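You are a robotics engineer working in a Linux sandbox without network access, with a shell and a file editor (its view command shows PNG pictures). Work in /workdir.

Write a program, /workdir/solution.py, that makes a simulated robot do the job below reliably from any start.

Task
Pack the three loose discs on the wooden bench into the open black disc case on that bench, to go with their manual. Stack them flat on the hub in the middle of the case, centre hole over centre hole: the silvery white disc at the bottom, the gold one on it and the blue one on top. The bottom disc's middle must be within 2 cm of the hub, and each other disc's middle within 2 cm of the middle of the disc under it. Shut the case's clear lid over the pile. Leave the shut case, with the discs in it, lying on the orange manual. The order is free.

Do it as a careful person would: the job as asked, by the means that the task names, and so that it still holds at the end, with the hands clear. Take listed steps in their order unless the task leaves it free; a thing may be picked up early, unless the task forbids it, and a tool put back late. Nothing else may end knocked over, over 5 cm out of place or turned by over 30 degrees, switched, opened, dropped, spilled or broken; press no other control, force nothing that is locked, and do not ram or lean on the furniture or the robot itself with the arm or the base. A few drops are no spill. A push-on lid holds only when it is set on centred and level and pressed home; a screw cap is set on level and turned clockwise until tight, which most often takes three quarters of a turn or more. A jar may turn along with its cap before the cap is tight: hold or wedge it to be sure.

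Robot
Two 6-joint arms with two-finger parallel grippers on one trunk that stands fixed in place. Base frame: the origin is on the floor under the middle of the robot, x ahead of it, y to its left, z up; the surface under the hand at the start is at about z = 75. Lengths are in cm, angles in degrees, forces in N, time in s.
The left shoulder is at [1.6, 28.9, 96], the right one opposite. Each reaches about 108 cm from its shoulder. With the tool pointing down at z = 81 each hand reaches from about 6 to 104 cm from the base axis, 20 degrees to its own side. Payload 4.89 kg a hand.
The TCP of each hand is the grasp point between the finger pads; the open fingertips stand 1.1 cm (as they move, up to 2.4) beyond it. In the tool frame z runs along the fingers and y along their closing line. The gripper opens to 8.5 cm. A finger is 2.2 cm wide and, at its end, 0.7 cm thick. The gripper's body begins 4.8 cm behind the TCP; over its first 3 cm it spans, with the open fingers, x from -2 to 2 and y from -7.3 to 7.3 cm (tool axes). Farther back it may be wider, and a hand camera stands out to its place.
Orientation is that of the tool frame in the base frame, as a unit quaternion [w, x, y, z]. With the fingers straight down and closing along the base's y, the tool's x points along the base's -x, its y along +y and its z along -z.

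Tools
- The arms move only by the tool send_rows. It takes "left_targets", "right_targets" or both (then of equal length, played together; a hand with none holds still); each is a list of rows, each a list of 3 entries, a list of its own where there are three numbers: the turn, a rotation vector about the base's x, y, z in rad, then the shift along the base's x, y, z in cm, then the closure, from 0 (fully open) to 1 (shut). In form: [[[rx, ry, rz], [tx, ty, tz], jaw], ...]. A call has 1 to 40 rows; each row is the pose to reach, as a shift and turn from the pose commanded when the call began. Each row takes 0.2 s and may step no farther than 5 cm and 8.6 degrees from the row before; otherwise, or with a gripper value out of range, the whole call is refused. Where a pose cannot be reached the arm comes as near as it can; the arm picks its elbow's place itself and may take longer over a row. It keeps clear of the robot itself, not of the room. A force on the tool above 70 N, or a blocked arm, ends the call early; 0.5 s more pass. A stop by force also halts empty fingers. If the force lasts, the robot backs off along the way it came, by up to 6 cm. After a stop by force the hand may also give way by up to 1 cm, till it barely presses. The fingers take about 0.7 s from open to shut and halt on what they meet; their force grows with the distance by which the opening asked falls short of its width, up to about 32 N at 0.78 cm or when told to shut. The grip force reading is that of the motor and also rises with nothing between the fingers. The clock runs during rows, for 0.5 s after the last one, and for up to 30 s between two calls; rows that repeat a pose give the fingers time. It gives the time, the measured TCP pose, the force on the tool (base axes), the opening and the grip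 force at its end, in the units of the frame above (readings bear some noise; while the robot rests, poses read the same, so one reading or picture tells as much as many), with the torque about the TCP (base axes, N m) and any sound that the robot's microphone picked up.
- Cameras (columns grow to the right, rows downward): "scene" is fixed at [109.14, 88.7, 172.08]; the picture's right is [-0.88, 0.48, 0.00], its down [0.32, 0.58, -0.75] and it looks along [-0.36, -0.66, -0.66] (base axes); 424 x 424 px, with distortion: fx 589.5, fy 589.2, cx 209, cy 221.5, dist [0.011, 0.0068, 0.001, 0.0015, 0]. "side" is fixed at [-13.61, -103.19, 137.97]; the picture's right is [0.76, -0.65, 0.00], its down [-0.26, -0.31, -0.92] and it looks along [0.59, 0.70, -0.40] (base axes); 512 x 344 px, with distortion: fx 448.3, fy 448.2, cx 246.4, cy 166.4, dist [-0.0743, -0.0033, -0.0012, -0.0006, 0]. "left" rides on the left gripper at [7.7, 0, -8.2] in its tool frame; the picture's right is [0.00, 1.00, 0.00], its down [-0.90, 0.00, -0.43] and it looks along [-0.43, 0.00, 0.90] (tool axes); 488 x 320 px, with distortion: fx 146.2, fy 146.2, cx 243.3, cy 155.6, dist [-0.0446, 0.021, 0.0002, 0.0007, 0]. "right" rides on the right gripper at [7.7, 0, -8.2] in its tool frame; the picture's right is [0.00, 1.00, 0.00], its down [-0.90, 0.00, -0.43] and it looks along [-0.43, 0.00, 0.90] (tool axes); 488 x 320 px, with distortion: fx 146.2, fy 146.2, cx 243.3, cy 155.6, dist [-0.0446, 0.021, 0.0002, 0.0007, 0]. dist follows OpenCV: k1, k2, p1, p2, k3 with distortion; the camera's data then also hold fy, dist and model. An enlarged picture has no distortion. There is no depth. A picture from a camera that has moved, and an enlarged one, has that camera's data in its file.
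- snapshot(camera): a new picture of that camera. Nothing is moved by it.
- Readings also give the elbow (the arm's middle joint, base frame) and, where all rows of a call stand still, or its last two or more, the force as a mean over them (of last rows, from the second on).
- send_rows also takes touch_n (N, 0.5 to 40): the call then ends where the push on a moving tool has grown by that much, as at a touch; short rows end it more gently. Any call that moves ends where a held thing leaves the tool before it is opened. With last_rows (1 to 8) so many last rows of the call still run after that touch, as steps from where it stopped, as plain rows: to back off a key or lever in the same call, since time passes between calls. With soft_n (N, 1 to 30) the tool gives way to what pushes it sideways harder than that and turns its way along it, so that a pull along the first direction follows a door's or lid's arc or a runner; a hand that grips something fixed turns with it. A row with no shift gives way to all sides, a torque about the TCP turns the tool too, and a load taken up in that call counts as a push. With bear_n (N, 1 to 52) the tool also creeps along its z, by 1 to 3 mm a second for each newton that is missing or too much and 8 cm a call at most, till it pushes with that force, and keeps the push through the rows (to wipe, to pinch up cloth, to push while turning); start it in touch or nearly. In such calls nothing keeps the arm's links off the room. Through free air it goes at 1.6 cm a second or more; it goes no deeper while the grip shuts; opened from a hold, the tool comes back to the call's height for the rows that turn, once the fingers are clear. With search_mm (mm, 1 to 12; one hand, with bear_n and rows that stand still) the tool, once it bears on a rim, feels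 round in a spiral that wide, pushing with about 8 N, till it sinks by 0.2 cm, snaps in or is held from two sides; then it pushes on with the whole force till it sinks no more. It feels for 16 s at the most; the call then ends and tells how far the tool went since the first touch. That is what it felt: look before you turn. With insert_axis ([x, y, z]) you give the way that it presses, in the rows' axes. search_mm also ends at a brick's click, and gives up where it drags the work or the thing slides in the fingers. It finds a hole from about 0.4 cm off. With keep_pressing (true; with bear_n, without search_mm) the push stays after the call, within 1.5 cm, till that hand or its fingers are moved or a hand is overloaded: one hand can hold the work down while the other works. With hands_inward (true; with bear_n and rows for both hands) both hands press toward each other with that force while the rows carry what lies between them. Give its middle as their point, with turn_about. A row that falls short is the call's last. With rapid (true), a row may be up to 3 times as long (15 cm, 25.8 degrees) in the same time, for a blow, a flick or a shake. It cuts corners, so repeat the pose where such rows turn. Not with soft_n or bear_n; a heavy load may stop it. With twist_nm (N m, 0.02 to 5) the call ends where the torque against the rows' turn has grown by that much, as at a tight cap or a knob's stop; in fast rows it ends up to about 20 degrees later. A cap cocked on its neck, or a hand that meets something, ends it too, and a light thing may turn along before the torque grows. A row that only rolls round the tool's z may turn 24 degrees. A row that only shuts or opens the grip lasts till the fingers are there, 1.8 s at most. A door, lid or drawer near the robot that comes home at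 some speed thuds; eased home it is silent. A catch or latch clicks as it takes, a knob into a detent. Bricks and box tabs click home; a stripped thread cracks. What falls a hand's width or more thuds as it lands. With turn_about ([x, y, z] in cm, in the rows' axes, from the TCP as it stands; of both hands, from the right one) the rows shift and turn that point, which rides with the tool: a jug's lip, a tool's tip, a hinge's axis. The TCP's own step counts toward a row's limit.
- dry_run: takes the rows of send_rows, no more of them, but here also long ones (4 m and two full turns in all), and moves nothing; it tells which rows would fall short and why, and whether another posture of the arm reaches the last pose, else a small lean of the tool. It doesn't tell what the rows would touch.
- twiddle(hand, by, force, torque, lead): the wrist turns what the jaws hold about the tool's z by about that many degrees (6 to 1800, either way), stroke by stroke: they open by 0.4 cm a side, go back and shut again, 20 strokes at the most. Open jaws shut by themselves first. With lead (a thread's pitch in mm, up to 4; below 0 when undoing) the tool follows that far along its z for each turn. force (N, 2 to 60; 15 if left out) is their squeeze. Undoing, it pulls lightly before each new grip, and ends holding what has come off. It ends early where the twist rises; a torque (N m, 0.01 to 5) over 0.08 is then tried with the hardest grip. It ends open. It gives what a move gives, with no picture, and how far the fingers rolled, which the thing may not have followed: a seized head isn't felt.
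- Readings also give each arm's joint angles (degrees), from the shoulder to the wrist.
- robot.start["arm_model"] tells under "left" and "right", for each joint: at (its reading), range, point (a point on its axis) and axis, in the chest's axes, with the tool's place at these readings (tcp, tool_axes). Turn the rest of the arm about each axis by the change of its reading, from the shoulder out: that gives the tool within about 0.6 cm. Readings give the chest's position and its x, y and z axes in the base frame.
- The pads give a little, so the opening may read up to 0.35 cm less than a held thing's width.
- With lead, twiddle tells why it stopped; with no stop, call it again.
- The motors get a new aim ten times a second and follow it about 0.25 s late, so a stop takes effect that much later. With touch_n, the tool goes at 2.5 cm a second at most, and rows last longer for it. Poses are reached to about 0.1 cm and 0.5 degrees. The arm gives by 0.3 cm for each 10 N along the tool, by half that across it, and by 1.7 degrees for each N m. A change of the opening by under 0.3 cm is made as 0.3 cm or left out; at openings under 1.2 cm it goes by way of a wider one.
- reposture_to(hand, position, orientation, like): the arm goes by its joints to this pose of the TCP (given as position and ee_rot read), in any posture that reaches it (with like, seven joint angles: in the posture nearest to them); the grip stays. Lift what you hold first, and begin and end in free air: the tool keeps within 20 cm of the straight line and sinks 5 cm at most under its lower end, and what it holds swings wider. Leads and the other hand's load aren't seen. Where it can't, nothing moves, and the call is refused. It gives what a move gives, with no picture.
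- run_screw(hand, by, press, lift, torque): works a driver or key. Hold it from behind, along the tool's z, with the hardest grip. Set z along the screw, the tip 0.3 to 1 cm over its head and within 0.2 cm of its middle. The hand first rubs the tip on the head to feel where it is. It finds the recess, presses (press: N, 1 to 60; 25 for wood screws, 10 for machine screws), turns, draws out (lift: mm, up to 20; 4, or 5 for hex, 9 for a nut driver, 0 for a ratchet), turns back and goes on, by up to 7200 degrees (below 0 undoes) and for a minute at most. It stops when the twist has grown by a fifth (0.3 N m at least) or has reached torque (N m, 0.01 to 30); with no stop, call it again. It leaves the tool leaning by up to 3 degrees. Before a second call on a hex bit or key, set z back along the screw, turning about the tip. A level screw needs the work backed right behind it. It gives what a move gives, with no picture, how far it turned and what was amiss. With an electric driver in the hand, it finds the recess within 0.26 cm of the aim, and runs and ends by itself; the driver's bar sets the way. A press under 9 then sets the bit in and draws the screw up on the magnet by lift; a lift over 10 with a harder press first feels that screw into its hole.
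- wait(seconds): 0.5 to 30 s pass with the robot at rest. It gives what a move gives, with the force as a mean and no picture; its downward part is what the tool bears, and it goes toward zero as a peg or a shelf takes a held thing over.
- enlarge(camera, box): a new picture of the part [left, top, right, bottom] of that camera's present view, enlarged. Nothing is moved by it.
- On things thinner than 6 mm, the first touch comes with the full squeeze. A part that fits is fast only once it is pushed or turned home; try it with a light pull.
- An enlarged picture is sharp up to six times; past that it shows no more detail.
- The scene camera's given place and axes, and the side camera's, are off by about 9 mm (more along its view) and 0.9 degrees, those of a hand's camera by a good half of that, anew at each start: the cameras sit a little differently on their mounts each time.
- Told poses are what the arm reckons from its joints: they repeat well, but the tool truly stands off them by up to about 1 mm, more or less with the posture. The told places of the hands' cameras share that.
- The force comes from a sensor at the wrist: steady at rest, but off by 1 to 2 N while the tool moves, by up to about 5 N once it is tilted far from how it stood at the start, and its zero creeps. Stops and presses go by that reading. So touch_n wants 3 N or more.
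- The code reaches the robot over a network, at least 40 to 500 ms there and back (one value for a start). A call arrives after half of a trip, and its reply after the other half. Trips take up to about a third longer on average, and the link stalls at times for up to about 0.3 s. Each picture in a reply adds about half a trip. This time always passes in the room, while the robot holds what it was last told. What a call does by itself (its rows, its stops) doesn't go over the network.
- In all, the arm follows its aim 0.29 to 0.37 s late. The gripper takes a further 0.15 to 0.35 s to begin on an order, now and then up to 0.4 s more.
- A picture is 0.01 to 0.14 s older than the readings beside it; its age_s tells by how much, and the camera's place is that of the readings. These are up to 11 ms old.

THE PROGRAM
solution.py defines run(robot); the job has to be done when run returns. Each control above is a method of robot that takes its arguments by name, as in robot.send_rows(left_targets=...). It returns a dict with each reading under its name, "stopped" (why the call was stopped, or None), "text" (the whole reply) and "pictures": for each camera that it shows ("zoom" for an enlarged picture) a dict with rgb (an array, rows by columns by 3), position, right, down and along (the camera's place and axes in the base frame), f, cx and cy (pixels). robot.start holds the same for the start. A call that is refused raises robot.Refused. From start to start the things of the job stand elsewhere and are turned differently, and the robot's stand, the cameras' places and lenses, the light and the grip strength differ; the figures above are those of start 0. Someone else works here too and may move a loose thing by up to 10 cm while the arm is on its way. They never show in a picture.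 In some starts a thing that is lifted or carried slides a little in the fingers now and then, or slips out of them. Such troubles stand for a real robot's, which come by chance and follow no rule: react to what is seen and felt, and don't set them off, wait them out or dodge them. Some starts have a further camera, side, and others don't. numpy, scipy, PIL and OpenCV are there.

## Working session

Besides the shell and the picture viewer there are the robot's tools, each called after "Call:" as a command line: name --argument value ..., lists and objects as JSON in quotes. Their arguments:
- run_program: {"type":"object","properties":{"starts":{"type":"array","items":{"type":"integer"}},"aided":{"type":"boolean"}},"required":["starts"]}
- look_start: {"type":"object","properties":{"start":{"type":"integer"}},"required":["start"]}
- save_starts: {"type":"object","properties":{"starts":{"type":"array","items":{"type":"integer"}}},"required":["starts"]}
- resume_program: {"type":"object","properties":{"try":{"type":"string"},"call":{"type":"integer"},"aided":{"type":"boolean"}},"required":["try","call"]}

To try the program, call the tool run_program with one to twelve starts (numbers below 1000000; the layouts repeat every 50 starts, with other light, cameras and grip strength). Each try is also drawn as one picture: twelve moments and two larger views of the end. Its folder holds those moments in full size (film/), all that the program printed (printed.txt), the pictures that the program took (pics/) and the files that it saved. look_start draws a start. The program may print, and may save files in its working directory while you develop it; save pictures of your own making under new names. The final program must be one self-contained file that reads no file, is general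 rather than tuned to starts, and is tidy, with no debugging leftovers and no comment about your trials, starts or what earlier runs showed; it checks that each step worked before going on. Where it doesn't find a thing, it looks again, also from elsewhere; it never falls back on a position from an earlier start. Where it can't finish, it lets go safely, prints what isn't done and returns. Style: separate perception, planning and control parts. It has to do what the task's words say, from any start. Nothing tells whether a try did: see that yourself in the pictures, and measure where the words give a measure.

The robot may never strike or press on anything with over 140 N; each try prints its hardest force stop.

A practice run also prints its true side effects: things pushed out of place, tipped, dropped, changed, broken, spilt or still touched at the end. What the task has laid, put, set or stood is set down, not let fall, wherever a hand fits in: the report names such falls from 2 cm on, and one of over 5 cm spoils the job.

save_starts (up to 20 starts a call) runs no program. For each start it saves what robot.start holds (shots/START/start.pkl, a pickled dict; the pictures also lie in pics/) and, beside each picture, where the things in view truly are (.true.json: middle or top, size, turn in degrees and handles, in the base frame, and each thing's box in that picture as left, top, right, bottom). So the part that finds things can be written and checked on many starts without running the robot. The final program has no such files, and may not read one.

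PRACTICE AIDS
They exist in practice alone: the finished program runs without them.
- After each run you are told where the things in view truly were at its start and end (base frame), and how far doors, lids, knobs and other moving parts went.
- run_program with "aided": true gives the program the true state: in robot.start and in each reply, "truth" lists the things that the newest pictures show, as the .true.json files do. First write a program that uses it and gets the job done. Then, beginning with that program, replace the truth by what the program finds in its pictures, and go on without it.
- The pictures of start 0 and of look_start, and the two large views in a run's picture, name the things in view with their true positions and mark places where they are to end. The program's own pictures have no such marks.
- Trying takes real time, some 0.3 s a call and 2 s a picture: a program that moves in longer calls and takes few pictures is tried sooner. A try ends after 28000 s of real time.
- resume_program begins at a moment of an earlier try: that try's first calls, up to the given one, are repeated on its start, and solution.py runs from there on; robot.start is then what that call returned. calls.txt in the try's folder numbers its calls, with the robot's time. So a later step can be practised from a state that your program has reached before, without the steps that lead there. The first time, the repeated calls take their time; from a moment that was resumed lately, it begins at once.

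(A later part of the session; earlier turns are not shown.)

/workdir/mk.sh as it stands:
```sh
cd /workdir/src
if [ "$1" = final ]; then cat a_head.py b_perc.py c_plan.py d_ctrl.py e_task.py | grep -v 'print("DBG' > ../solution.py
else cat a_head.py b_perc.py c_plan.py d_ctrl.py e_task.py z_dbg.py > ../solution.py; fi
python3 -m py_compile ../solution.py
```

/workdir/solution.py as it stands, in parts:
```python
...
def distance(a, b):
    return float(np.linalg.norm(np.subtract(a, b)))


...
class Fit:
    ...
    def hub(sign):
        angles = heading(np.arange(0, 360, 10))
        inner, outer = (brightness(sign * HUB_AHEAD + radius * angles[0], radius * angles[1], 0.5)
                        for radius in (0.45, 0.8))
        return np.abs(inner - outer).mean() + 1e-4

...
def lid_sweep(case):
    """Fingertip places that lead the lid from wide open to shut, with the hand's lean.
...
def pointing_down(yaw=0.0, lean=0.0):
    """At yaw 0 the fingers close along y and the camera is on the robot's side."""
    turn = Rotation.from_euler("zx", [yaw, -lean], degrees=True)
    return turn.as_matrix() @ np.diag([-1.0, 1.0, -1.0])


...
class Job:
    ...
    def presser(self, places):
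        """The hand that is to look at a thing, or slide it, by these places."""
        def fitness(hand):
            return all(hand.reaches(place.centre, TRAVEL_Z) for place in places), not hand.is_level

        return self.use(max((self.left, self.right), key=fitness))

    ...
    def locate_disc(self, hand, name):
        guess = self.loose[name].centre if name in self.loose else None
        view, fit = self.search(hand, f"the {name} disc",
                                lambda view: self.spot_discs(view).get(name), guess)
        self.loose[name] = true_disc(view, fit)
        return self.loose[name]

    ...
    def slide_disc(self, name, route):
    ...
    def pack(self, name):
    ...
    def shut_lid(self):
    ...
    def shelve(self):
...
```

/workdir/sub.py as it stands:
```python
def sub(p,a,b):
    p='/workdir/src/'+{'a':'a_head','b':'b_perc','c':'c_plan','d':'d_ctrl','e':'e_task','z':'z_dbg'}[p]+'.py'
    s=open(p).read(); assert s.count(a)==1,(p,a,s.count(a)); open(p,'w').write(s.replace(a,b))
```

```bash
cd /workdir; sed -n '/    # Sliding\./,$p' solution.py | sed -n '1,215p'
```

```text
    # Sliding.

    def slide_towards(self, name, thing, goals):
        """Makes one slide: of the thing, or of a disc that is in its way."""
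        fixed = [gear_behind(self.edge), self.manual] + [self.case] * (name != "case")
        discs = {other: disc for other, disc in self.loose.items()
                 if self.case.gap(disc.centre) > DISC_RADIUS - 1.5 or other == name}
        slide = next_slide(name, thing, goals, fixed, discs, self.edge)
        if slide is None:
            raise Setback(f"there is no free way for the {name}")
        mover, route = slide
        if mover == "case":
            self.slide_case(route)
        elif mover == name or self.still_there(mover):
            self.slide_disc(mover, route)
            if mover != name:
                self.still_there(mover)

    def still_there(self, name):
        before = self.loose[name]
        return distance(self.locate_disc(self.presser([before]), name).centre, before.centre) < 0.7

    def press_disc(self, hand, name, xy, yaw, jaw, face):
        """Sets the fingers on the disc, and looks whether it is still under them."""
        hand.fly(xy, TRAVEL_Z, yaw, jaw=jaw)
        face = hand.touch(face, slack=0.3)
        disc = self.loose[name]
        self.confirm(f"the {name} disc", fit_disc(hand.snapshot(), disc, face), disc)

    def slide_disc(self, name, route):
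        places = first_part(route, LONGEST_SLIDE)
        hand = self.presser(places)
        yaw = yaw_clear_of_lid(places[::3] + places[-1:], self.case)
        start, end = places[0].centre, places[-1].centre
        stretch = CREEP if distance(start, end) < 5 else 1.0
        grip = start + (start - end) * 0.08
        self.press_disc(hand, name, grip, yaw, NARROW, BENCH_Z + DISC_THICKNESS)
        self.loose[name] = places[-1]
        hand.drag([(grip + stretch * (place.centre - start), yaw) for place in places[1:]], 6.0)

    def confirm_case(self, hand):
        fit = fit_case(hand.snapshot(), self.case, self.case_base(), self.lid_shut)
        self.confirm("the case", fit, self.case)

    def slide_case(self, route, force=6.0):
        """Presses on both sides of the hub, the camera away from the lid."""
        places = along_route(route, 0.6, 4.0)
        hand = self.presser(places)
        yaw = float(np.clip(wrapped(self.case.yaw - 180), -145, 145))
        hand.fly(hub_of(self.case), TRAVEL_Z, yaw)
        for z in () if self.lid_shut else LID_PAUSES:
            hand.sink(z)
            self.confirm_case(hand)
        astride = not self.on_manual() and self.manual.gap(self.case.outline()[0]).min() < 0
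        slack = MANUAL_HEIGHT * astride
        error = hand.touch(self.pile_top() + slack, slack) - self.pile_top()
        if not astride:
            self.confirm_case(hand)
            if abs(error) > 0.7:
                raise Setback("the fingers didn't come down in the case")
        self.case = places[-1]
        hand.drag([(hub_of(place), yaw + place.yaw - places[0].yaw) for place in places[1:]], force)

    def suits_arms(self, case):
        return (self.left.reaches(case.centre + (1, 0), TRAVEL_Z + 3)
                and min(STATION_YS) - 1.5 < case.centre[1] < max(STATION_YS) + 1.5)

    def at_station(self, overhang, slack, turn):
        """True if the case lies at the edge, between the arms, with its hinge at the far side."""
        front = self.case.point(CASE_HALF[0])
        return (abs(self.edge - front[0] - overhang) < slack
                and abs(wrapped(self.case.yaw - 180)) < turn and self.suits_arms(self.case))

    def slide_to_station(self, overhang):
        goals = case_goals(self.case, self.edge, overhang)
        self.slide_towards("case", self.case, [(goal, 2 * abs(goal.centre[1] - STATION_YS[0]))
                                               for goal in goals if self.suits_arms(goal)])

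    # Packing a disc.

    def pack(self, name):
        if self.needs_no_carrying(self.loose[name]):
            self.seat(name)
        elif not self.at_station(STATION_OVERHANG + 0.2, 0.9, 6):
            self.slide_to_station(STATION_OVERHANG)
        else:
            self.turn_level(self.right)
            if self.bring_to_edge(name):
                self.carry_disc(name)

    def overlaps_case(self, disc):
        return self.case.gap(disc.centre) < DISC_RADIUS - 0.3

    def can_pinch(self, disc):
        """A fallen disc that leans on the case is taken as it lies, if that can be done."""
        slack = 1.0 if self.overlaps_case(disc) else 0.5
        return (abs(disc.centre[0] - self.edge - DISC_INSET) < slack
                and self.case.gap(disc.centre) > 1.0
                and self.case.centre[1] + CASE_HALF[1] < disc.centre[1] < PICKUP_LIMIT + 4)

    def needs_no_carrying(self, disc):
        return self.overlaps_case(disc) and not self.can_pinch(disc)

    def bring_to_edge(self, name):
        """True once it can be pinched; False if it turns out to lie on the case."""
        for _ in range(8):
            disc = self.locate_disc(self.presser([self.loose[name]]), name)
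            if self.can_pinch(disc) or self.overlaps_case(disc):
                return self.can_pinch(disc)
            self.slide_towards(name, disc, pickup_goals(self.case, self.edge))
        raise Setback(f"the {name} disc doesn't come to the edge")

    def carry_disc(self, name):
        """Pinches the disc at the edge and lays it on the front of the case."""
        def grip_on(disc):
            past_case = self.case.front() + self.case.gap(disc.centre) - 1.9
            x = min(disc.front() + PINCH_DEPTH, self.edge - 1.25, past_case)
            z = BENCH_Z + 0.15 + CASE_HEIGHT * self.overlaps_case(disc)
            return np.array([x, disc.centre[1], z])

        hand = self.turn_level(self.right)
        hand.stand_before(grip_on(self.loose[name]), DISC_JAW)
        before, disc = self.loose[name], self.locate_disc(self.left, name)
        if distance(before.centre, disc.centre) > 0.5:
            raise Setback(f"the {name} disc has moved")
        if not LEAST_HELD < hand.pinch(grip_on(disc)) < 0.4:
            raise Setback(f"the fingers haven't got the {name} disc")
        hand.carry((0, 0, BENCH_Z + 0.15 + DISC_LIFT - hand.position[2]), step=0.5)
        self.locate_case(self.left, self.case.centre)
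        if not self.at_station(STATION_OVERHANG + 0.2, 1.2, 10):
            raise Setback("the case has moved")
        spot = self.case.point(HUB_AHEAD + LAY_SHORT)
        hand.carry(at_height(spot - disc.centre, 0))
        held = find_discs(self.left.snapshot(), self.edge, BENCH_Z + DISC_LIFT).get(name)
        if held is None:
            raise Setback(f"the {name} disc doesn't show in the fingers")
        correction = spot - held.shape.centre
        room = min(self.edge, self.case.point(CASE_HALF[0])[0]) - 1.1 - hand.fingertips()[0]
        correction[0] = np.clip(correction[0], -1.0, room)
        self.loose[name] = disc_at(spot)
        hand.carry(at_height(correction, 0), step=0.5)
        hand.carry((0, 0, BENCH_Z + CASE_HEIGHT + 0.15 - hand.position[2]), step=0.5)
        hand.let_go(0.8)

    def seat(self, name):
        """Counts the disc as packed if it lies on the hub; if not, slides it there."""
        fit = find_discs(self.case_view, self.edge, self.pile_top() + DISC_THICKNESS).get(name)
        if fit is not None:
            self.loose[name] = true_disc(self.case_view, fit)
        elif not self.needs_no_carrying(self.locate_disc(self.presser([self.case]), name)):
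            return
        disc = self.loose[name]
        miss = np.abs(self.case.axes() @ (self.case.point(SEAT_AHEAD) - disc.centre))
        if (miss < SEATED).all():
            self.packed.append(name)
            del self.loose[name]
            return
        hand, yaw = self.presser([self.case]), wrapped(self.case.yaw - 180)
        rim = BENCH_Z + CASE_HEIGHT + DISC_THICKNESS
        self.press_disc(hand, name, disc.centre, yaw, OPEN, rim)
        stops = [self.case.point(SEAT_AHEAD + 0.6)]         # in line with the hub
        if miss[1] < 1.0:
            stops.append(self.case.point(SEAT_AHEAD - 0.35))        # home, against the spine
        self.loose[name] = disc_at(hub_of(self.case))
        hand.drag([(disc.centre + CREEP * (stop - disc.centre), yaw) for stop in stops], 4.0, 0.3)

    # Shutting the lid.

    def shut_lid(self):
        if not self.at_station(STATION_OVERHANG, 2.0, 15):
            self.slide_to_station(STATION_OVERHANG)
            return
        hand, yaw = self.use(self.left), wrapped(self.case.yaw - 180)
        sweep = [(tip, pointing_down(yaw, lean), lean)
                 for tip, lean in lid_sweep(self.case)]
        poses = [(tip - TIP_BEYOND[SHUT] * rotation[:, 2], rotation) for tip, rotation, _ in sweep]
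        hand.fly(poses[0][0][:2], poses[0][0][2], yaw, sweep[0][2], jaw=SHUT)
        hand.heard_click = False
        hand.move(*poses[1:-2])
        hand.play(poses_between(poses[-3:], 0.6, 8.0), touch_n=15)
        hand.descend_to_touch(1.0, 8.0, step=0.2)
        if not hand.heard_click:
            hand.descend_to_touch(1.0, 16.0, step=0.2)
        proud = hand.position[2] - TIP_BEYOND[SHUT] - BENCH_Z - SHUT_HEIGHT
        self.lid_caught = hand.heard_click or abs(proud) < 0.1
        self.lid_shut = self.lid_caught or abs(proud) < 0.3
        if not self.lid_shut:
            raise Setback("the lid hasn't come down")

    # Laying the case on the manual.

    def shelve(self):
        self.turn_level(self.left)
        hand = self.review_case()
        if self.on_manual():
            self.centre_on_manual(hand)
        elif not self.at_station(CASE_OVERHANG, 0.6, 5):
            self.slide_to_station(CASE_OVERHANG)
        else:
            self.manual = self.locate_manual(self.use(self.right))
            if self.manual.front() > self.edge + 0.5 or self.manual.centre[1] < -MANUAL_LIMIT:
                self.fetch_manual()
            else:
                self.carry_case()

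    def fetch_manual(self):
        """Draws the manual as near as the level hand needs it."""
        x, y = self.manual.centre
        goal = self.manual.moved((x - max(self.manual.front() - self.edge + 0.5, 0),
                                  max(y, 1 - MANUAL_LIMIT)))
        if not is_free([self.manual, goal], [self.case]):
            raise Setback("there is no free way for the manual")
        self.right.fly(self.manual.centre, TRAVEL_Z)
        top = self.right.touch(BENCH_Z + MANUAL_HEIGHT)
        self.confirm("the manual", fit_manual(self.right.snapshot(), self.manual, top), self.manual)
```

```bash
cd /workdir; python3 - <<'E'
from sub import sub
sub('e','''        elif mover == name or self.still_there(mover):
            self.slide_disc(mover, route)
            if mover != name:
                self.still_there(mover)

    def still_there(self, name):
        before = self.loose[name]
        return distance(self.locate_disc(self.presser([before]), name).centre, before.centre) < 0.7
''','''        elif mover == name:
            self.slide_disc(name, route)
        else:
            self.slide_aside(mover, route)

    def slide_aside(self, name, route):
        """Clears a disc out of another thing's way, with a look before and after."""
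        if distance(self.review_disc(name).centre, route[0].centre) < 0.7:
            self.slide_disc(name, route)
            self.review_disc(name)
''')
sub('e','''    def review_case(self):
''','''    def review_disc(self, name):
        return self.locate_disc(self.presser([self.loose[name]]), name)

    def review_case(self):
''')
sub('e','''            disc = self.locate_disc(self.presser([self.loose[name]]), name)
            if self.can_pinch''','''            disc = self.review_disc(name)
            if self.can_pinch''')
sub('e','''        sweep = [(tip, pointing_down(yaw, lean), lean)
                 for tip, lean in lid_sweep(self.case)]
''','''        sweep = [(tip, pointing_down(yaw, lean), lean) for tip, lean in lid_sweep(self.case)]
''')
sub('e','''    def shut_lid(self):
''','''    def shut_lid(self):
        """Leads the lid down with the fingertips and presses it till it clicks."""
''')
sub('e','''    def shelve(self):
''','''    def shelve(self):
        """Makes the next move that brings the shut case onto the manual."""
''')
sub('e','''    def pack(self, name):
''','''    def pack(self, name):
        """Makes the next move that brings the disc onto the hub."""
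''')
E
bash mk.sh final; awk 'length>100{print FILENAME": "FNR": "length}' solution.py; grep -n -i -E "dbg|truth|trial|open\(" solution.py; sed -n 95,108p solution.py; md5sum solution.py; cp solution.py final_v1.py
```

```text
def disc_at(centre):
    return Shape(np.array(centre, float), radius=DISC_RADIUS)


def hub_of(case):
    """A case's yaw points from its hinge to its free side."""
    return case.point(HUB_AHEAD)


# ------------------------------------------------------------ perception
#
# Everything is measured on the plane that a thing lies in, from the hand
# cameras.  A tint is (log green, log red/green, log green/blue); those of the
# things are taken against the bench's wood, which cancels light and colour cast.
f707bf61ff7744a52a06be198637acc5  solution.py
```

Call:
run_program --starts '[226,231,236,208]'

```text
start 226: the program ran to its end; ended at 424 s after 230 calls; force stops 0; side effects: none; picture: runs/024_start226/film.png
truly, at the start (base frame, cm): blank silver disc middle [76.8, 9.9, 75.1], turned -83.0 degrees; silver disc case top [68.6, -12.0, 75.4], turned 12.0 degrees; blank gold disc middle [69.6, 29.1, 75.1], turned 29.0 degrees; library disc middle [75.4, 48.9, 75.1], turned -37.0 degrees; silver disc case lid middle [60.9, -13.1, 82.6], turned to 100.0 degrees (shut 0.0, open 120.0); silver disc case middle [68.1, -12.1, 75.4], turned 7.0 degrees; manual middle [65.7, -45.0, 75.8], turned -90.0 degrees; rechargeable battery middle [91.0, -32.5, 75.7], turned -85.0 degrees; battery charger middle [94.7, -41.0, 76.4], turned -90.0 degrees; top c piano key middle [94.2, -22.3, 78.0], turned to -0.0 degrees (shut 0.0, open 4.0); rechargeable battery middle [95.0, -32.5, 75.7], turned -97.0 degrees
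truly, at the end (base frame, cm): blank silver disc middle [65.1, -45.1, 77.1], turned -80.0 degrees; silver disc case top [65.0, -45.1, 77.0], turned -175.0 degrees; blank gold disc middle [65.1, -45.1, 77.2], turned 32.0 degrees; library disc middle [65.2, -45.1, 77.3], turned -36.0 degrees; silver disc case lid middle [64.8, -45.1, 77.5], turned to -0.0 degrees (shut 0.0, open 120.0); silver disc case middle [65.5, -45.1, 77.0], turned -180.0 degrees; manual middle [65.7, -45.0, 75.8], turned -90.0 degrees; rechargeable battery middle [91.0, -32.5, 75.7], turned -85.0 degrees; battery charger middle [94.7, -41.0, 76.4], turned -90.0 degrees; trinket dish middle [95.0, -52.0, 76.2], turned -90.0 degrees; tape volume knob middle [88.5, 18.3, 77.9], turned to 135.0 degrees (shut 0.0, open 270.0); rechargeable battery middle [95.0, -32.5, 75.7], turned -97.0 degrees; tape stop key middle [91.3, 19.3, 80.2], slid to -0.0 (shut 0.0, open 0.4); metronome arm middle [104.0, -52.5, 88.5], turned to 0.0 degrees (shut 0.0, open 35.0); tape play key middle [91.3, 23.5, 80.2], slid to -0.0 (shut 0.0, open 0.4); top c piano key middle [94.2, -22.3, 78.0], turned to -0.0 degrees (shut 0.0, open 4.0)
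truly, parts that move: silver disc case lid turns from 0 (shut) to 120 (open) degrees: 100 at the start, -0 to 100.3 on the way, -0 at the end; top c piano key turns from 0 (shut) to 4 (open) degrees: -0 at the start, -0 to -0 on the way, -0 at the end; tape play key slides from 0 (shut) to 4 (open) mm: -0 at the start, -0 to -0 on the way, -0 at the end; tape rewind key slides from 0 (shut) to 4 (open) mm: -0 at the start, -0 to -0 on the way, -0 at the end; tape stop key slides from 0 (shut) to 4 (open) mm: -0 at the start, -0 to -0 on the way, -0 at the end; tape volume knob turns from 0 (shut) to 270 (open) degrees: 135 at the start, 135 to 135 on the way, 135 at the end; main fader slides from 0 (shut) to 60 (open) mm: 0 at the start, 0 to 0 on the way, 0 at the end; tape player lid turns from 0 (shut) to 90 (open) degrees: -0 at the start, -0 to -0 on the way, -0 at the end
The discs are in the shut case, which lies on the manual.

start 231: the program ran to its end; ended at 415 s after 234 calls; force stops 0; side effects: none; picture: runs/024_start231/film.png
truly, at the start (base frame, cm): blank silver disc middle [74.2, 3.1, 75.1], turned -106.0 degrees; silver disc case top [70.8, -24.1, 75.4], turned 63.0 degrees; blank gold disc middle [68.2, 24.1, 75.1], turned 46.0 degrees; library disc middle [62.2, 40.3, 75.1], turned -84.0 degrees; silver disc case lid middle [66.7, -30.6, 82.6], turned to 100.0 degrees (shut 0.0, open 120.0); silver disc case middle [70.5, -24.5, 75.4], turned 58.0 degrees; manual middle [60.7, -45.0, 75.8], turned -90.0 degrees; tape volume knob middle [83.5, 18.3, 77.9], turned to 135.0 degrees (shut 0.0, open 270.0); tape stop key middle [86.3, 19.3, 80.2], slid to -0.0 (shut 0.0, open 0.4); tape play key middle [86.3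, 23.5, 80.2], slid to -0.0 (shut 0.0, open 0.4); tape rewind key middle [86.3, 27.7, 80.2], slid to -0.0 (shut 0.0, open 0.4); rechargeable battery middle [86.0, -32.5, 75.7], turned -85.0 degrees
truly, at the end (base frame, cm): blank silver disc middle [60.0, -45.0, 77.1], turned -105.0 degrees; silver disc case top [60.0, -44.9, 77.0], turned -175.0 degrees; blank gold disc middle [60.0, -44.9, 77.2], turned 43.0 degrees; library disc middle [60.0, -45.0, 77.3], turned -83.0 degrees; silver disc case lid middle [59.7, -44.9, 77.5], turned to -0.0 degrees (shut 0.0, open 120.0); silver disc case middle [60.5, -44.9, 77.0], turned -180.0 degrees; manual middle [60.7, -45.0, 75.8], turned -90.0 degrees; rechargeable battery middle [86.0, -32.5, 75.7], turned -85.0 degrees; battery charger middle [89.7, -41.0, 76.4], turned -90.0 degrees; trinket dish middle [90.0, -52.0, 76.2], turned -90.0 degrees; tape volume knob middle [83.5, 18.3, 77.9], turned to 135.0 degrees (shut 0.0, open 270.0); rechargeable battery middle [90.0, -32.5, 75.7], turned -97.0 degrees; tape stop key middle [86.3, 19.3, 80.2], slid to -0.0 (shut 0.0, open 0.4); metronome arm middle [99.0, -52.5, 88.5], turned to 0.0 degrees (shut 0.0, open 35.0); tape play key middle [86.3, 23.5, 80.2], slid to -0.0 (shut 0.0, open 0.4); top c piano key middle [89.2, -22.3, 78.0], turned to -0.0 degrees (shut 0.0, open 4.0)
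truly, parts that move: silver disc case lid turns from 0 (shut) to 120 (open) degrees: 100 at the start, -0 to 100.3 on the way, -0 at the end; tape volume knob turns from 0 (shut) to 270 (open) degrees: 135 at the start, 135 to 135 on the way, 135 at the end; tape stop key slides from 0 (shut) to 4 (open) mm: -0 at the start, -0 to -0 on the way, -0 at the end; tape play key slides from 0 (shut) to 4 (open) mm: -0 at the start, -0 to -0 on the way, -0 at the end; tape rewind key slides from 0 (shut) to 4 (open) mm: -0 at the start, -0 to -0 on the way, -0 at the end; main fader slides from 0 (shut) to 60 (open) mm: 0 at the start, 0 to 0 on the way, 0 at the end; tape player lid turns from 0 (shut) to 90 (open) degrees: -0 at the start, -0 to -0 on the way, -0 at the end; tape fader slides from 0 (shut) to 60 (open) mm: 0 at the start, 0 to 0 on the way, 0 at the end
The discs are in the shut case, which lies on the manual.

start 236: the program ran to its end; ended at 487 s after 240 calls; force stops 0; side effects: none; picture: runs/024_start236/film.png
truly, at the start (base frame, cm): blank silver disc middle [71.3, -3.9, 75.1], turned -56.0 degrees; silver disc case top [66.9, -28.2, 75.4], turned -164.0 degrees; blank gold disc middle [73.8, 14.2, 75.1], turned 0.0 degrees; library disc middle [74.5, 33.2, 75.1], turned -172.0 degrees; silver disc case lid middle [74.5, -26.7, 82.6], turned to 100.0 degrees (shut 0.0, open 120.0); silver disc case middle [67.4, -28.1, 75.4], turned -169.0 degrees; manual middle [60.7, -50.0, 75.8], turned -90.0 degrees; tape volume knob middle [83.5, 13.3, 77.9], turned to 135.0 degrees (shut 0.0, open 270.0); tape stop key middle [86.3, 14.3, 80.2], slid to -0.0 (shut 0.0, open 0.4); tape play key middle [86.3, 18.5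, 80.2], slid to -0.0 (shut 0.0, open 0.4); rechargeable battery middle [86.0, -37.5, 75.7], turned -85.0 degrees; tape rewind key middle [86.3, 22.7, 80.2], slid to -0.0 (shut 0.0, open 0.4); low d piano key middle [88.2, 1.1, 78.0], turned to -0.0 degrees (shut 0.0, open 4.0)
truly, at the end (base frame, cm): blank silver disc middle [60.0, -50.0, 77.1], turned -57.0 degrees; silver disc case top [60.0, -50.0, 77.0], turned -176.0 degrees; blank gold disc middle [60.0, -50.0, 77.2], turned -3.0 degrees; library disc middle [60.0, -50.0, 77.3], turned -174.0 degrees; silver disc case lid middle [59.8, -50.0, 77.5], turned to -0.0 degrees (shut 0.0, open 120.0); silver disc case middle [60.5, -50.0, 77.0], turned 179.0 degrees; manual middle [60.7, -50.0, 75.8], turned -90.0 degrees; front contact spring middle [88.9, -43.5, 77.3], slid to -0.0 (shut 0.0, open 0.4); rechargeable battery middle [86.0, -37.5, 75.7], turned -85.0 degrees; battery charger middle [89.8, -46.0, 76.4], turned -90.0 degrees; tape volume knob middle [83.5, 13.3, 77.9], turned to 135.0 degrees (shut 0.0, open 270.0); trinket dish middle [90.0, -57.0, 76.2], turned -90.0 degrees; rechargeable battery middle [90.0, -37.5, 75.7], turned -97.0 degrees; tape stop key middle [86.3, 14.3, 80.2], slid to -0.0 (shut 0.0, open 0.4); tape play key middle [86.3, 18.5, 80.2], slid to -0.0 (shut 0.0, open 0.4); metronome arm middle [99.0, -57.5, 88.5], turned to 0.0 degrees (shut 0.0, open 35.0)
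truly, parts that move: silver disc case lid turns from 0 (shut) to 120 (open) degrees: 100 at the start, -0 to 100.3 on the way, -0 at the end; tape volume knob turns from 0 (shut) to 270 (open) degrees: 135 at the start, 135 to 135 on the way, 135 at the end; tape stop key slides from 0 (shut) to 4 (open) mm: -0 at the start, -0 to -0 on the way, -0 at the end; tape play key slides from 0 (shut) to 4 (open) mm: -0 at the start, -0 to -0 on the way, -0 at the end; tape rewind key slides from 0 (shut) to 4 (open) mm: -0 at the start, -0 to -0 on the way, -0 at the end; low d piano key turns from 0 (shut) to 4 (open) degrees: -0 at the start, -0 to -0 on the way, -0 at the end; main fader slides from 0 (shut) to 60 (open) mm: 0 at the start, 0 to 0 on the way, 0 at the end; tape fader slides from 0 (shut) to 60 (open) mm: 0 at the start, 0 to 0 on the way, 0 at the end
The discs are in the shut case, which lies on the manual.

start 208: the program ran to its end; ended at 399 s after 226 calls; force stops 0; side effects: none; picture: runs/024_start208/film.png
truly, at the start (base frame, cm): blank silver disc middle [59.6, 5.4, 75.1], turned 83.0 degrees; silver disc case top [60.5, -19.9, 75.4], turned 148.0 degrees; blank gold disc middle [69.5, 27.9, 75.1], turned 74.0 degrees; library disc middle [67.1, 44.5, 75.1], turned -169.0 degrees; silver disc case lid middle [66.7, -24.5, 82.6], turned to 100.0 degrees (shut 0.0, open 120.0); silver disc case middle [60.9, -20.2, 75.4], turned 143.0 degrees; manual middle [55.7, -40.0, 75.8], turned -90.0 degrees; tape stop key middle [81.3, 24.3, 80.2], slid to -0.0 (shut 0.0, open 0.4); tape play key middle [81.3, 28.5, 80.2], slid to -0.0 (shut 0.0, open 0.4); tape volume knob middle [78.5, 23.3, 77.9], turned to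 135.0 degrees (shut 0.0, open 270.0); tape rewind key middle [81.3, 32.7, 80.2], slid to -0.0 (shut 0.0, open 0.4); rechargeable battery middle [81.0, -27.5, 75.7], turned -85.0 degrees; main fader middle [81.7, 42.8, 80.2], slid to 0.0 (shut 0.0, open 6.0); low c piano key middle [83.8, 13.4, 78.0], turned to -0.0 degrees (shut 0.0, open 4.0); tape player lid middle [88.8, 28.5, 80.1], turned to -0.0 degrees (shut 0.0, open 90.0); low d piano key middle [83.2, 11.1, 78.0], turned to -0.0 degrees (shut 0.0, open 4.0)
truly, at the end (base frame, cm): blank silver disc middle [54.9, -40.0, 77.1], turned 84.0 degrees; silver disc case top [54.9, -40.0, 77.0], turned -175.0 degrees; blank gold disc middle [54.9, -40.0, 77.2], turned 86.0 degrees; library disc middle [54.9, -40.1, 77.3], turned -170.0 degrees; silver disc case lid middle [54.6, -40.0, 77.5], turned to -0.0 degrees (shut 0.0, open 120.0); silver disc case middle [55.4, -40.0, 77.0], turned 180.0 degrees; manual middle [55.7, -40.0, 75.8], turned -90.0 degrees; rechargeable battery middle [81.0, -27.5, 75.7], turned -85.0 degrees; battery charger middle [84.7, -36.0, 76.4], turned -90.0 degrees; trinket dish middle [85.0, -47.0, 76.2], turned -90.0 degrees; tape volume knob middle [78.5, 23.3, 77.9], turned to 135.0 degrees (shut 0.0, open 270.0); rechargeable battery middle [85.0, -27.5, 75.7], turned -97.0 degrees; metronome arm middle [94.0, -47.5, 88.5], turned to 0.0 degrees (shut 0.0, open 35.0); tape stop key middle [81.3, 24.3, 80.2], slid to -0.0 (shut 0.0, open 0.4); low d piano key middle [83.2, 11.1, 78.0], turned to -0.0 degrees (shut 0.0, open 4.0); top c piano key middle [84.2, -17.3, 78.0], turned to -0.0 degrees (shut 0.0, open 4.0)
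truly, parts that move: silver disc case lid turns from 0 (shut) to 120 (open) degrees: 100 at the start, -0 to 100.2 on the way, -0 at the end; tape stop key slides from 0 (shut) to 4 (open) mm: -0 at the start, -0 to -0 on the way, -0 at the end; tape play key slides from 0 (shut) to 4 (open) mm: -0 at the start, -0 to -0 on the way, -0 at the end; tape volume knob turns from 0 (shut) to 270 (open) degrees: 135 at the start, 135 to 135 on the way, 135 at the end; tape rewind key slides from 0 (shut) to 4 (open) mm: -0 at the start, -0 to -0 on the way, -0 at the end; main fader slides from 0 (shut) to 60 (open) mm: 0 at the start, 0 to 0 on the way, 0 at the end; low c piano key turns from 0 (shut) to 4 (open) degrees: -0 at the start, -0 to -0 on the way, -0 at the end; tape player lid turns from 0 (shut) to 90 (open) degrees: -0 at the start, -0 to -0 on the way, -0 at the end
The discs are in the shut case, which lies on the manual.
```

```bash
cd /workdir && md5sum solution.py final_v1.py && wc -l solution.py
```

```text
f707bf61ff7744a52a06be198637acc5  solution.py
f707bf61ff7744a52a06be198637acc5  final_v1.py
1392 solution.py
```

Call:
run_program --starts '[40,41,42,43,44]'

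```text
start 40: the program ran to its end; ended at 431 s after 214 calls; force stops 0; side effects: none; picture: runs/025_start40/film.png
truly, at the start (base frame, cm): blank silver disc middle [62.6, 9.7, 75.1], turned -100.0 degrees; silver disc case top [65.4, -23.0, 75.4], turned -97.0 degrees; blank gold disc middle [61.6, 28.7, 75.1], turned 90.0 degrees; library disc middle [75.3, 33.7, 75.1], turned -9.0 degrees; silver disc case lid middle [67.0, -15.5, 82.6], turned to 100.0 degrees (shut 0.0, open 120.0); silver disc case middle [65.5, -22.5, 75.4], turned -102.0 degrees; manual middle [60.7, -45.0, 75.8], turned -90.0 degrees; tape stop key middle [86.3, 19.3, 80.2], slid to -0.0 (shut 0.0, open 0.4); tape play key middle [86.3, 23.5, 80.2], slid to -0.0 (shut 0.0, open 0.4); tape rewind key middle [86.3, 27.7, 80.2], slid to -0.0 (shut 0.0, open 0.4)
truly, at the end (base frame, cm): blank silver disc middle [60.4, -45.0, 77.1], turned -101.0 degrees; silver disc case top [60.4, -45.0, 77.0], turned -175.0 degrees; blank gold disc middle [60.4, -45.0, 77.2], turned 89.0 degrees; library disc middle [60.5, -44.9, 77.3], turned -12.0 degrees; silver disc case lid middle [60.1, -45.0, 77.5], turned to -0.0 degrees (shut 0.0, open 120.0); silver disc case middle [60.9, -45.0, 77.0], turned 180.0 degrees; manual middle [60.7, -45.0, 75.8], turned -90.0 degrees; rechargeable battery middle [86.0, -32.5, 75.7], turned -85.0 degrees; battery charger middle [89.7, -41.0, 76.4], turned -90.0 degrees; trinket dish middle [90.0, -52.0, 76.2], turned -90.0 degrees; tape volume knob middle [83.5, 18.3, 77.9], turned to 135.0 degrees (shut 0.0, open 270.0); rechargeable battery middle [90.0, -32.5, 75.7], turned -97.0 degrees; tape stop key middle [86.3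, 19.3, 80.2], slid to -0.0 (shut 0.0, open 0.4); metronome arm middle [99.0, -52.5, 88.5], turned to 0.0 degrees (shut 0.0, open 35.0); tape play key middle [86.3, 23.5, 80.2], slid to -0.0 (shut 0.0, open 0.4); top c piano key middle [89.2, -22.3, 78.0], turned to -0.0 degrees (shut 0.0, open 4.0)
truly, parts that move: silver disc case lid turns from 0 (shut) to 120 (open) degrees: 100 at the start, -0 to 100.2 on the way, -0 at the end; tape stop key slides from 0 (shut) to 4 (open) mm: -0 at the start, -0 to -0 on the way, -0 at the end; tape play key slides from 0 (shut) to 4 (open) mm: -0 at the start, -0 to -0 on the way, -0 at the end; tape rewind key slides from 0 (shut) to 4 (open) mm: -0 at the start, -0 to -0 on the way, -0 at the end; main fader slides from 0 (shut) to 60 (open) mm: 0 at the start, 0 to 0 on the way, 0 at the end; tape player lid turns from 0 (shut) to 90 (open) degrees: -0 at the start, -0 to -0 on the way, -0 at the end; tape fader slides from 0 (shut) to 60 (open) mm: 0 at the start, 0 to 0 on the way, 0 at the end; low c piano key turns from 0 (shut) to 4 (open) degrees: -0 at the start, -0 to -0 on the way, -0 at the end
The discs are in the shut case, which lies on the manual.

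start 41: the program ran to its end; ended at 433 s after 227 calls; force stops 0; side effects: none; picture: runs/025_start41/film.png
truly, at the start (base frame, cm): blank silver disc middle [60.0, 12.0, 75.1], turned -90.0 degrees; silver disc case top [62.9, -2.3, 75.4], turned -164.0 degrees; blank gold disc middle [60.4, 26.3, 75.1], turned -94.0 degrees; library disc middle [63.7, 43.6, 75.1], turned -87.0 degrees; silver disc case lid middle [70.5, -0.9, 82.6], turned to 100.0 degrees (shut 0.0, open 120.0); silver disc case middle [63.4, -2.2, 75.4], turned -169.0 degrees; manual middle [55.7, -40.0, 75.8], turned -90.0 degrees; tape play key middle [81.3, 28.5, 80.2], slid to -0.0 (shut 0.0, open 0.4); tape rewind key middle [81.3, 32.7, 80.2], slid to -0.0 (shut 0.0, open 0.4); tape stop key middle [81.3, 24.3, 80.2], slid to -0.0 (shut 0.0, open 0.4); tape volume knob middle [78.5, 23.3, 77.9], turned to 135.0 degrees (shut 0.0, open 270.0); main fader middle [81.7, 42.8, 80.2], slid to 0.0 (shut 0.0, open 6.0); tape fader middle [81.7, 48.0, 80.2], slid to 0.0 (shut 0.0, open 6.0); tape player lid middle [88.8, 28.5, 80.1], turned to -0.0 degrees (shut 0.0, open 90.0); low c piano key middle [83.8, 13.4, 78.0], turned to -0.0 degrees (shut 0.0, open 4.0); low d piano key middle [83.2, 11.1, 78.0], turned to -0.0 degrees (shut 0.0, open 4.0)
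truly, at the end (base frame, cm): blank silver disc middle [55.3, -40.1, 77.1], turned -90.0 degrees; silver disc case top [55.3, -40.1, 77.0], turned -176.0 degrees; blank gold disc middle [55.3, -40.1, 77.2], turned -95.0 degrees; library disc middle [55.4, -40.1, 77.3], turned -88.0 degrees; silver disc case lid middle [55.0, -40.1, 77.5], turned to -0.0 degrees (shut 0.0, open 120.0); silver disc case middle [55.8, -40.1, 77.0], turned 179.0 degrees; manual middle [55.7, -40.0, 75.8], turned -90.0 degrees; front contact spring middle [83.9, -33.5, 77.3], slid to -0.0 (shut 0.0, open 0.4); rechargeable battery middle [81.0, -27.5, 75.7], turned -85.0 degrees; battery charger middle [84.7, -36.0, 76.4], turned -90.0 degrees; trinket dish middle [85.0, -47.0, 76.2], turned -90.0 degrees; tape volume knob middle [78.5, 23.3, 77.9], turned to 135.0 degrees (shut 0.0, open 270.0); rechargeable battery middle [85.0, -27.5, 75.7], turned -97.0 degrees; metronome arm middle [94.0, -47.5, 88.5], turned to 0.0 degrees (shut 0.0, open 35.0); tape stop key middle [81.3, 24.3, 80.2], slid to -0.0 (shut 0.0, open 0.4); low d piano key middle [83.2, 11.1, 78.0], turned to -0.0 degrees (shut 0.0, open 4.0)
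truly, parts that move: silver disc case lid turns from 0 (shut) to 120 (open) degrees: 100 at the start, -0 to 100.3 on the way, -0 at the end; tape play key slides from 0 (shut) to 4 (open) mm: -0 at the start, -0 to -0 on the way, -0 at the end; tape rewind key slides from 0 (shut) to 4 (open) mm: -0 at the start, -0 to -0 on the way, -0 at the end; tape stop key slides from 0 (shut) to 4 (open) mm: -0 at the start, -0 to -0 on the way, -0 at the end; tape volume knob turns from 0 (shut) to 270 (open) degrees: 135 at the start, 135 to 135 on the way, 135 at the end; main fader slides from 0 (shut) to 60 (open) mm: 0 at the start, 0 to 0 on the way, 0 at the end; tape fader slides from 0 (shut) to 60 (open) mm: 0 at the start, 0 to 0 on the way, 0 at the end; tape player lid turns from 0 (shut) to 90 (open) degrees: -0 at the start, -0 to -0 on the way, -0 at the end
The discs are in the shut case, which lies on the manual.

start 42: the program ran to its end; ended at 454 s after 234 calls; force stops 0; side effects: none; picture: runs/025_start42/film.png
truly, at the start (base frame, cm): blank silver disc middle [69.2, 13.2, 75.1], turned 159.0 degrees; silver disc case top [59.1, -13.2, 75.4], turned -46.0 degrees; blank gold disc middle [69.6, 32.3, 75.1], turned 157.0 degrees; library disc middle [66.5, 54.2, 75.1], turned -67.0 degrees; silver disc case lid middle [54.3, -7.2, 82.6], turned to 100.0 degrees (shut 0.0, open 120.0); silver disc case middle [58.8, -12.8, 75.4], turned -51.0 degrees; manual middle [55.7, -40.0, 75.8], turned -90.0 degrees; rechargeable battery middle [81.0, -27.5, 75.7], turned -85.0 degrees; top c piano key middle [84.2, -17.3, 78.0], turned to -0.0 degrees (shut 0.0, open 4.0); high b piano key middle [83.8, -15.2, 78.0],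 turned to -0.0 degrees (shut 0.0, open 4.0); rechargeable battery middle [85.0, -27.5, 75.7], turned -97.0 degrees; tape volume knob middle [78.5, 23.3, 77.9], turned to 135.0 degrees (shut 0.0, open 270.0); high a piano key middle [83.2, -12.9, 78.0], turned to -0.0 degrees (shut 0.0, open 4.0); battery charger middle [84.7, -36.0, 76.4], turned -90.0 degrees; tape stop key middle [81.3, 24.3, 80.2], slid to -0.0 (shut 0.0, open 0.4); high a sharp piano key middle [86.6, -14.0, 78.6], turned to -0.0 degrees (shut 0.0, open 4.0)
truly, at the end (base frame, cm): blank silver disc middle [55.1, -40.1, 77.1], turned 163.0 degrees; silver disc case top [55.1, -40.1, 77.0], turned -175.0 degrees; blank gold disc middle [55.1, -40.1, 77.2], turned 155.0 degrees; library disc middle [55.3, -40.2, 77.3], turned -65.0 degrees; silver disc case lid middle [54.9, -40.1, 77.5], turned to -0.0 degrees (shut 0.0, open 120.0); silver disc case middle [55.6, -40.1, 77.0], turned 180.0 degrees; manual middle [55.7, -40.0, 75.8], turned -90.0 degrees; rechargeable battery middle [81.0, -27.5, 75.7], turned -85.0 degrees; battery charger middle [84.7, -36.0, 76.4], turned -90.0 degrees; trinket dish middle [85.0, -47.0, 76.2], turned -90.0 degrees; tape volume knob middle [78.5, 23.3, 77.9], turned to 135.0 degrees (shut 0.0, open 270.0); rechargeable battery middle [85.0, -27.5, 75.7], turned -97.0 degrees; metronome arm middle [94.0, -47.5, 88.5], turned to 0.0 degrees (shut 0.0, open 35.0); tape stop key middle [81.3, 24.3, 80.2], slid to -0.0 (shut 0.0, open 0.4); low d piano key middle [83.2, 11.1, 78.0], turned to -0.0 degrees (shut 0.0, open 4.0); top c piano key middle [84.2, -17.3, 78.0], turned to -0.0 degrees (shut 0.0, open 4.0)
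truly, parts that move: silver disc case lid turns from 0 (shut) to 120 (open) degrees: 100 at the start, -0 to 100.3 on the way, -0 at the end; top c piano key turns from 0 (shut) to 4 (open) degrees: -0 at the start, -0 to -0 on the way, -0 at the end; high b piano key turns from 0 (shut) to 4 (open) degrees: -0 at the start, -0 to -0 on the way, -0 at the end; tape volume knob turns from 0 (shut) to 270 (open) degrees: 135 at the start, 135 to 135 on the way, 135 at the end; high a piano key turns from 0 (shut) to 4 (open) degrees: -0 at the start, -0 to -0 on the way, -0 at the end; tape stop key slides from 0 (shut) to 4 (open) mm: -0 at the start, -0 to -0 on the way, -0 at the end; high a sharp piano key turns from 0 (shut) to 4 (open) degrees: -0 at the start, -0 to -0 on the way, -0 at the end; high g piano key turns from 0 (shut) to 4 (open) degrees: -0 at the start, -0 to -0 on the way, -0 at the end
The discs are in the shut case, which lies on the manual.

start 43: the program ran to its end; ended at 457 s after 236 calls; force stops 0; side effects: none; picture: runs/025_start43/film.png
truly, at the start (base frame, cm): blank silver disc middle [74.4, 3.3, 75.1], turned 35.0 degrees; silver disc case top [70.0, -26.4, 75.4], turned -96.0 degrees; blank gold disc middle [75.9, 24.9, 75.1], turned 162.0 degrees; library disc middle [71.5, 41.9, 75.1], turned -132.0 degrees; silver disc case lid middle [71.5, -18.8, 82.6], turned to 100.0 degrees (shut 0.0, open 120.0); silver disc case middle [70.1, -25.9, 75.4], turned -101.0 degrees; manual middle [65.7, -45.0, 75.8], turned -90.0 degrees
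truly, at the end (base frame, cm): blank silver disc middle [65.2, -44.9, 77.1], turned 32.0 degrees; silver disc case top [65.2, -44.9, 77.0], turned -175.0 degrees; blank gold disc middle [65.2, -44.9, 77.2], turned 159.0 degrees; library disc middle [65.2, -45.0, 77.3], turned -136.0 degrees; silver disc case lid middle [64.9, -44.9, 77.5], turned to -0.0 degrees (shut 0.0, open 120.0); silver disc case middle [65.7, -44.9, 77.0], turned 180.0 degrees; manual middle [65.7, -45.0, 75.8], turned -90.0 degrees; front contact spring middle [93.9, -38.5, 77.3], slid to -0.0 (shut 0.0, open 0.4); rechargeable battery middle [91.0, -32.5, 75.7], turned -85.0 degrees; battery charger middle [94.7, -41.0, 76.4], turned -90.0 degrees; trinket dish middle [95.0, -52.0, 76.2], turned -90.0 degrees; tape volume knob middle [88.5, 18.3, 77.9], turned to 135.0 degrees (shut 0.0, open 270.0); rear contact spring middle [96.6, -38.5, 77.3], slid to -0.0 (shut 0.0, open 0.4); rechargeable battery middle [95.0, -32.5, 75.7], turned -97.0 degrees; tape stop key middle [91.3, 19.3, 80.2], slid to -0.0 (shut 0.0, open 0.4); metronome arm middle [104.0, -52.5, 88.5], turned to 0.0 degrees (shut 0.0, open 35.0)
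truly, parts that move: silver disc case lid turns from 0 (shut) to 120 (open) degrees: 100 at the start, -0 to 100.3 on the way, -0 at the end; tape play key slides from 0 (shut) to 4 (open) mm: -0 at the start, -0 to -0 on the way, -0 at the end; tape rewind key slides from 0 (shut) to 4 (open) mm: -0 at the start, -0 to -0 on the way, -0 at the end; tape stop key slides from 0 (shut) to 4 (open) mm: -0 at the start, -0 to -0 on the way, -0 at the end; main fader slides from 0 (shut) to 60 (open) mm: 0 at the start, 0 to 0 on the way, 0 at the end; tape player lid turns from 0 (shut) to 90 (open) degrees: -0 at the start, -0 to -0 on the way, -0 at the end; tape fader slides from 0 (shut) to 60 (open) mm: 0 at the start, 0 to 0 on the way, 0 at the end; low c piano key turns from 0 (shut) to 4 (open) degrees: -0 at the start, -0 to -0 on the way, -0 at the end
Setback: the gold disc seems to have moved
The discs are in the shut case, which lies on the manual.

start 44: the program ran to its end; ended at 412 s after 229 calls; force stops 0; side effects: none; picture: runs/025_start44/film.png
truly, at the start (base frame, cm): blank silver disc middle [70.3, 15.6, 75.1], turned -107.0 degrees; silver disc case top [64.4, -6.6, 75.4], turned -88.0 degrees; blank gold disc middle [71.1, 32.6, 75.1], turned -97.0 degrees; library disc middle [62.8, 55.4, 75.1], turned -126.0 degrees; silver disc case lid middle [64.8, 1.1, 82.6], turned to 100.0 degrees (shut 0.0, open 120.0); silver disc case middle [64.4, -6.1, 75.4], turned -93.0 degrees; manual middle [60.7, -40.0, 75.8], turned -90.0 degrees; main fader middle [86.7, 42.8, 80.2], slid to 0.0 (shut 0.0, open 6.0); tape rewind key middle [86.3, 32.7, 80.2], slid to -0.0 (shut 0.0, open 0.4); tape fader middle [86.7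, 48.0, 80.2], slid to 0.0 (shut 0.0, open 6.0); tape play key middle [86.3, 28.5, 80.2], slid to -0.0 (shut 0.0, open 0.4); aux fader middle [86.7, 52.6, 80.2], slid to 0.0 (shut 0.0, open 6.0); tape stop key middle [86.3, 24.3, 80.2], slid to -0.0 (shut 0.0, open 0.4); tape volume knob middle [83.5, 23.3, 77.9], turned to 135.0 degrees (shut 0.0, open 270.0); mic fader middle [86.7, 57.2, 80.2], slid to 0.0 (shut 0.0, open 6.0); tape player lid middle [93.8, 28.5, 80.1], turned to -0.0 degrees (shut 0.0, open 90.0)
truly, at the end (base frame, cm): blank silver disc middle [60.0, -39.9, 77.1], turned -109.0 degrees; silver disc case top [60.0, -39.9, 77.0], turned -175.0 degrees; blank gold disc middle [60.1, -39.9, 77.2], turned -99.0 degrees; library disc middle [60.2, -39.9, 77.3], turned -129.0 degrees; silver disc case lid middle [59.8, -39.9, 77.5], turned to -0.0 degrees (shut 0.0, open 120.0); silver disc case middle [60.5, -39.9, 77.0], turned -180.0 degrees; manual middle [60.7, -40.0, 75.8], turned -90.0 degrees; rechargeable battery middle [86.0, -27.5, 75.7], turned -85.0 degrees; battery charger middle [89.7, -36.0, 76.4], turned -90.0 degrees; trinket dish middle [90.0, -47.0, 76.2], turned -90.0 degrees; tape volume knob middle [83.5, 23.3, 77.9], turned to 135.0 degrees (shut 0.0, open 270.0); rechargeable battery middle [90.0, -27.5, 75.7], turned -97.0 degrees; metronome arm middle [99.0, -47.5, 88.5], turned to 0.0 degrees (shut 0.0, open 35.0); tape stop key middle [86.3, 24.3, 80.2], slid to -0.0 (shut 0.0, open 0.4); low d piano key middle [88.2, 11.1, 78.0], turned to -0.0 degrees (shut 0.0, open 4.0); low c piano key middle [88.8, 13.4, 78.0], turned to -0.0 degrees (shut 0.0, open 4.0)
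truly, parts that move: silver disc case lid turns from 0 (shut) to 120 (open) degrees: 100 at the start, -0 to 100.2 on the way, -0 at the end; main fader slides from 0 (shut) to 60 (open) mm: 0 at the start, 0 to 0 on the way, 0 at the end; tape rewind key slides from 0 (shut) to 4 (open) mm: -0 at the start, -0 to -0 on the way, -0 at the end; tape fader slides from 0 (shut) to 60 (open) mm: 0 at the start, 0 to 0 on the way, 0 at the end; tape play key slides from 0 (shut) to 4 (open) mm: -0 at the start, -0 to -0 on the way, -0 at the end; aux fader slides from 0 (shut) to 60 (open) mm: 0 at the start, 0 to 0 on the way, 0 at the end; tape stop key slides from 0 (shut) to 4 (open) mm: -0 at the start, -0 to -0 on the way, -0 at the end; tape volume knob turns from 0 (shut) to 270 (open) degrees: 135 at the start, 135 to 135 on the way, 135 at the end
The discs are in the shut case, which lies on the manual.
```

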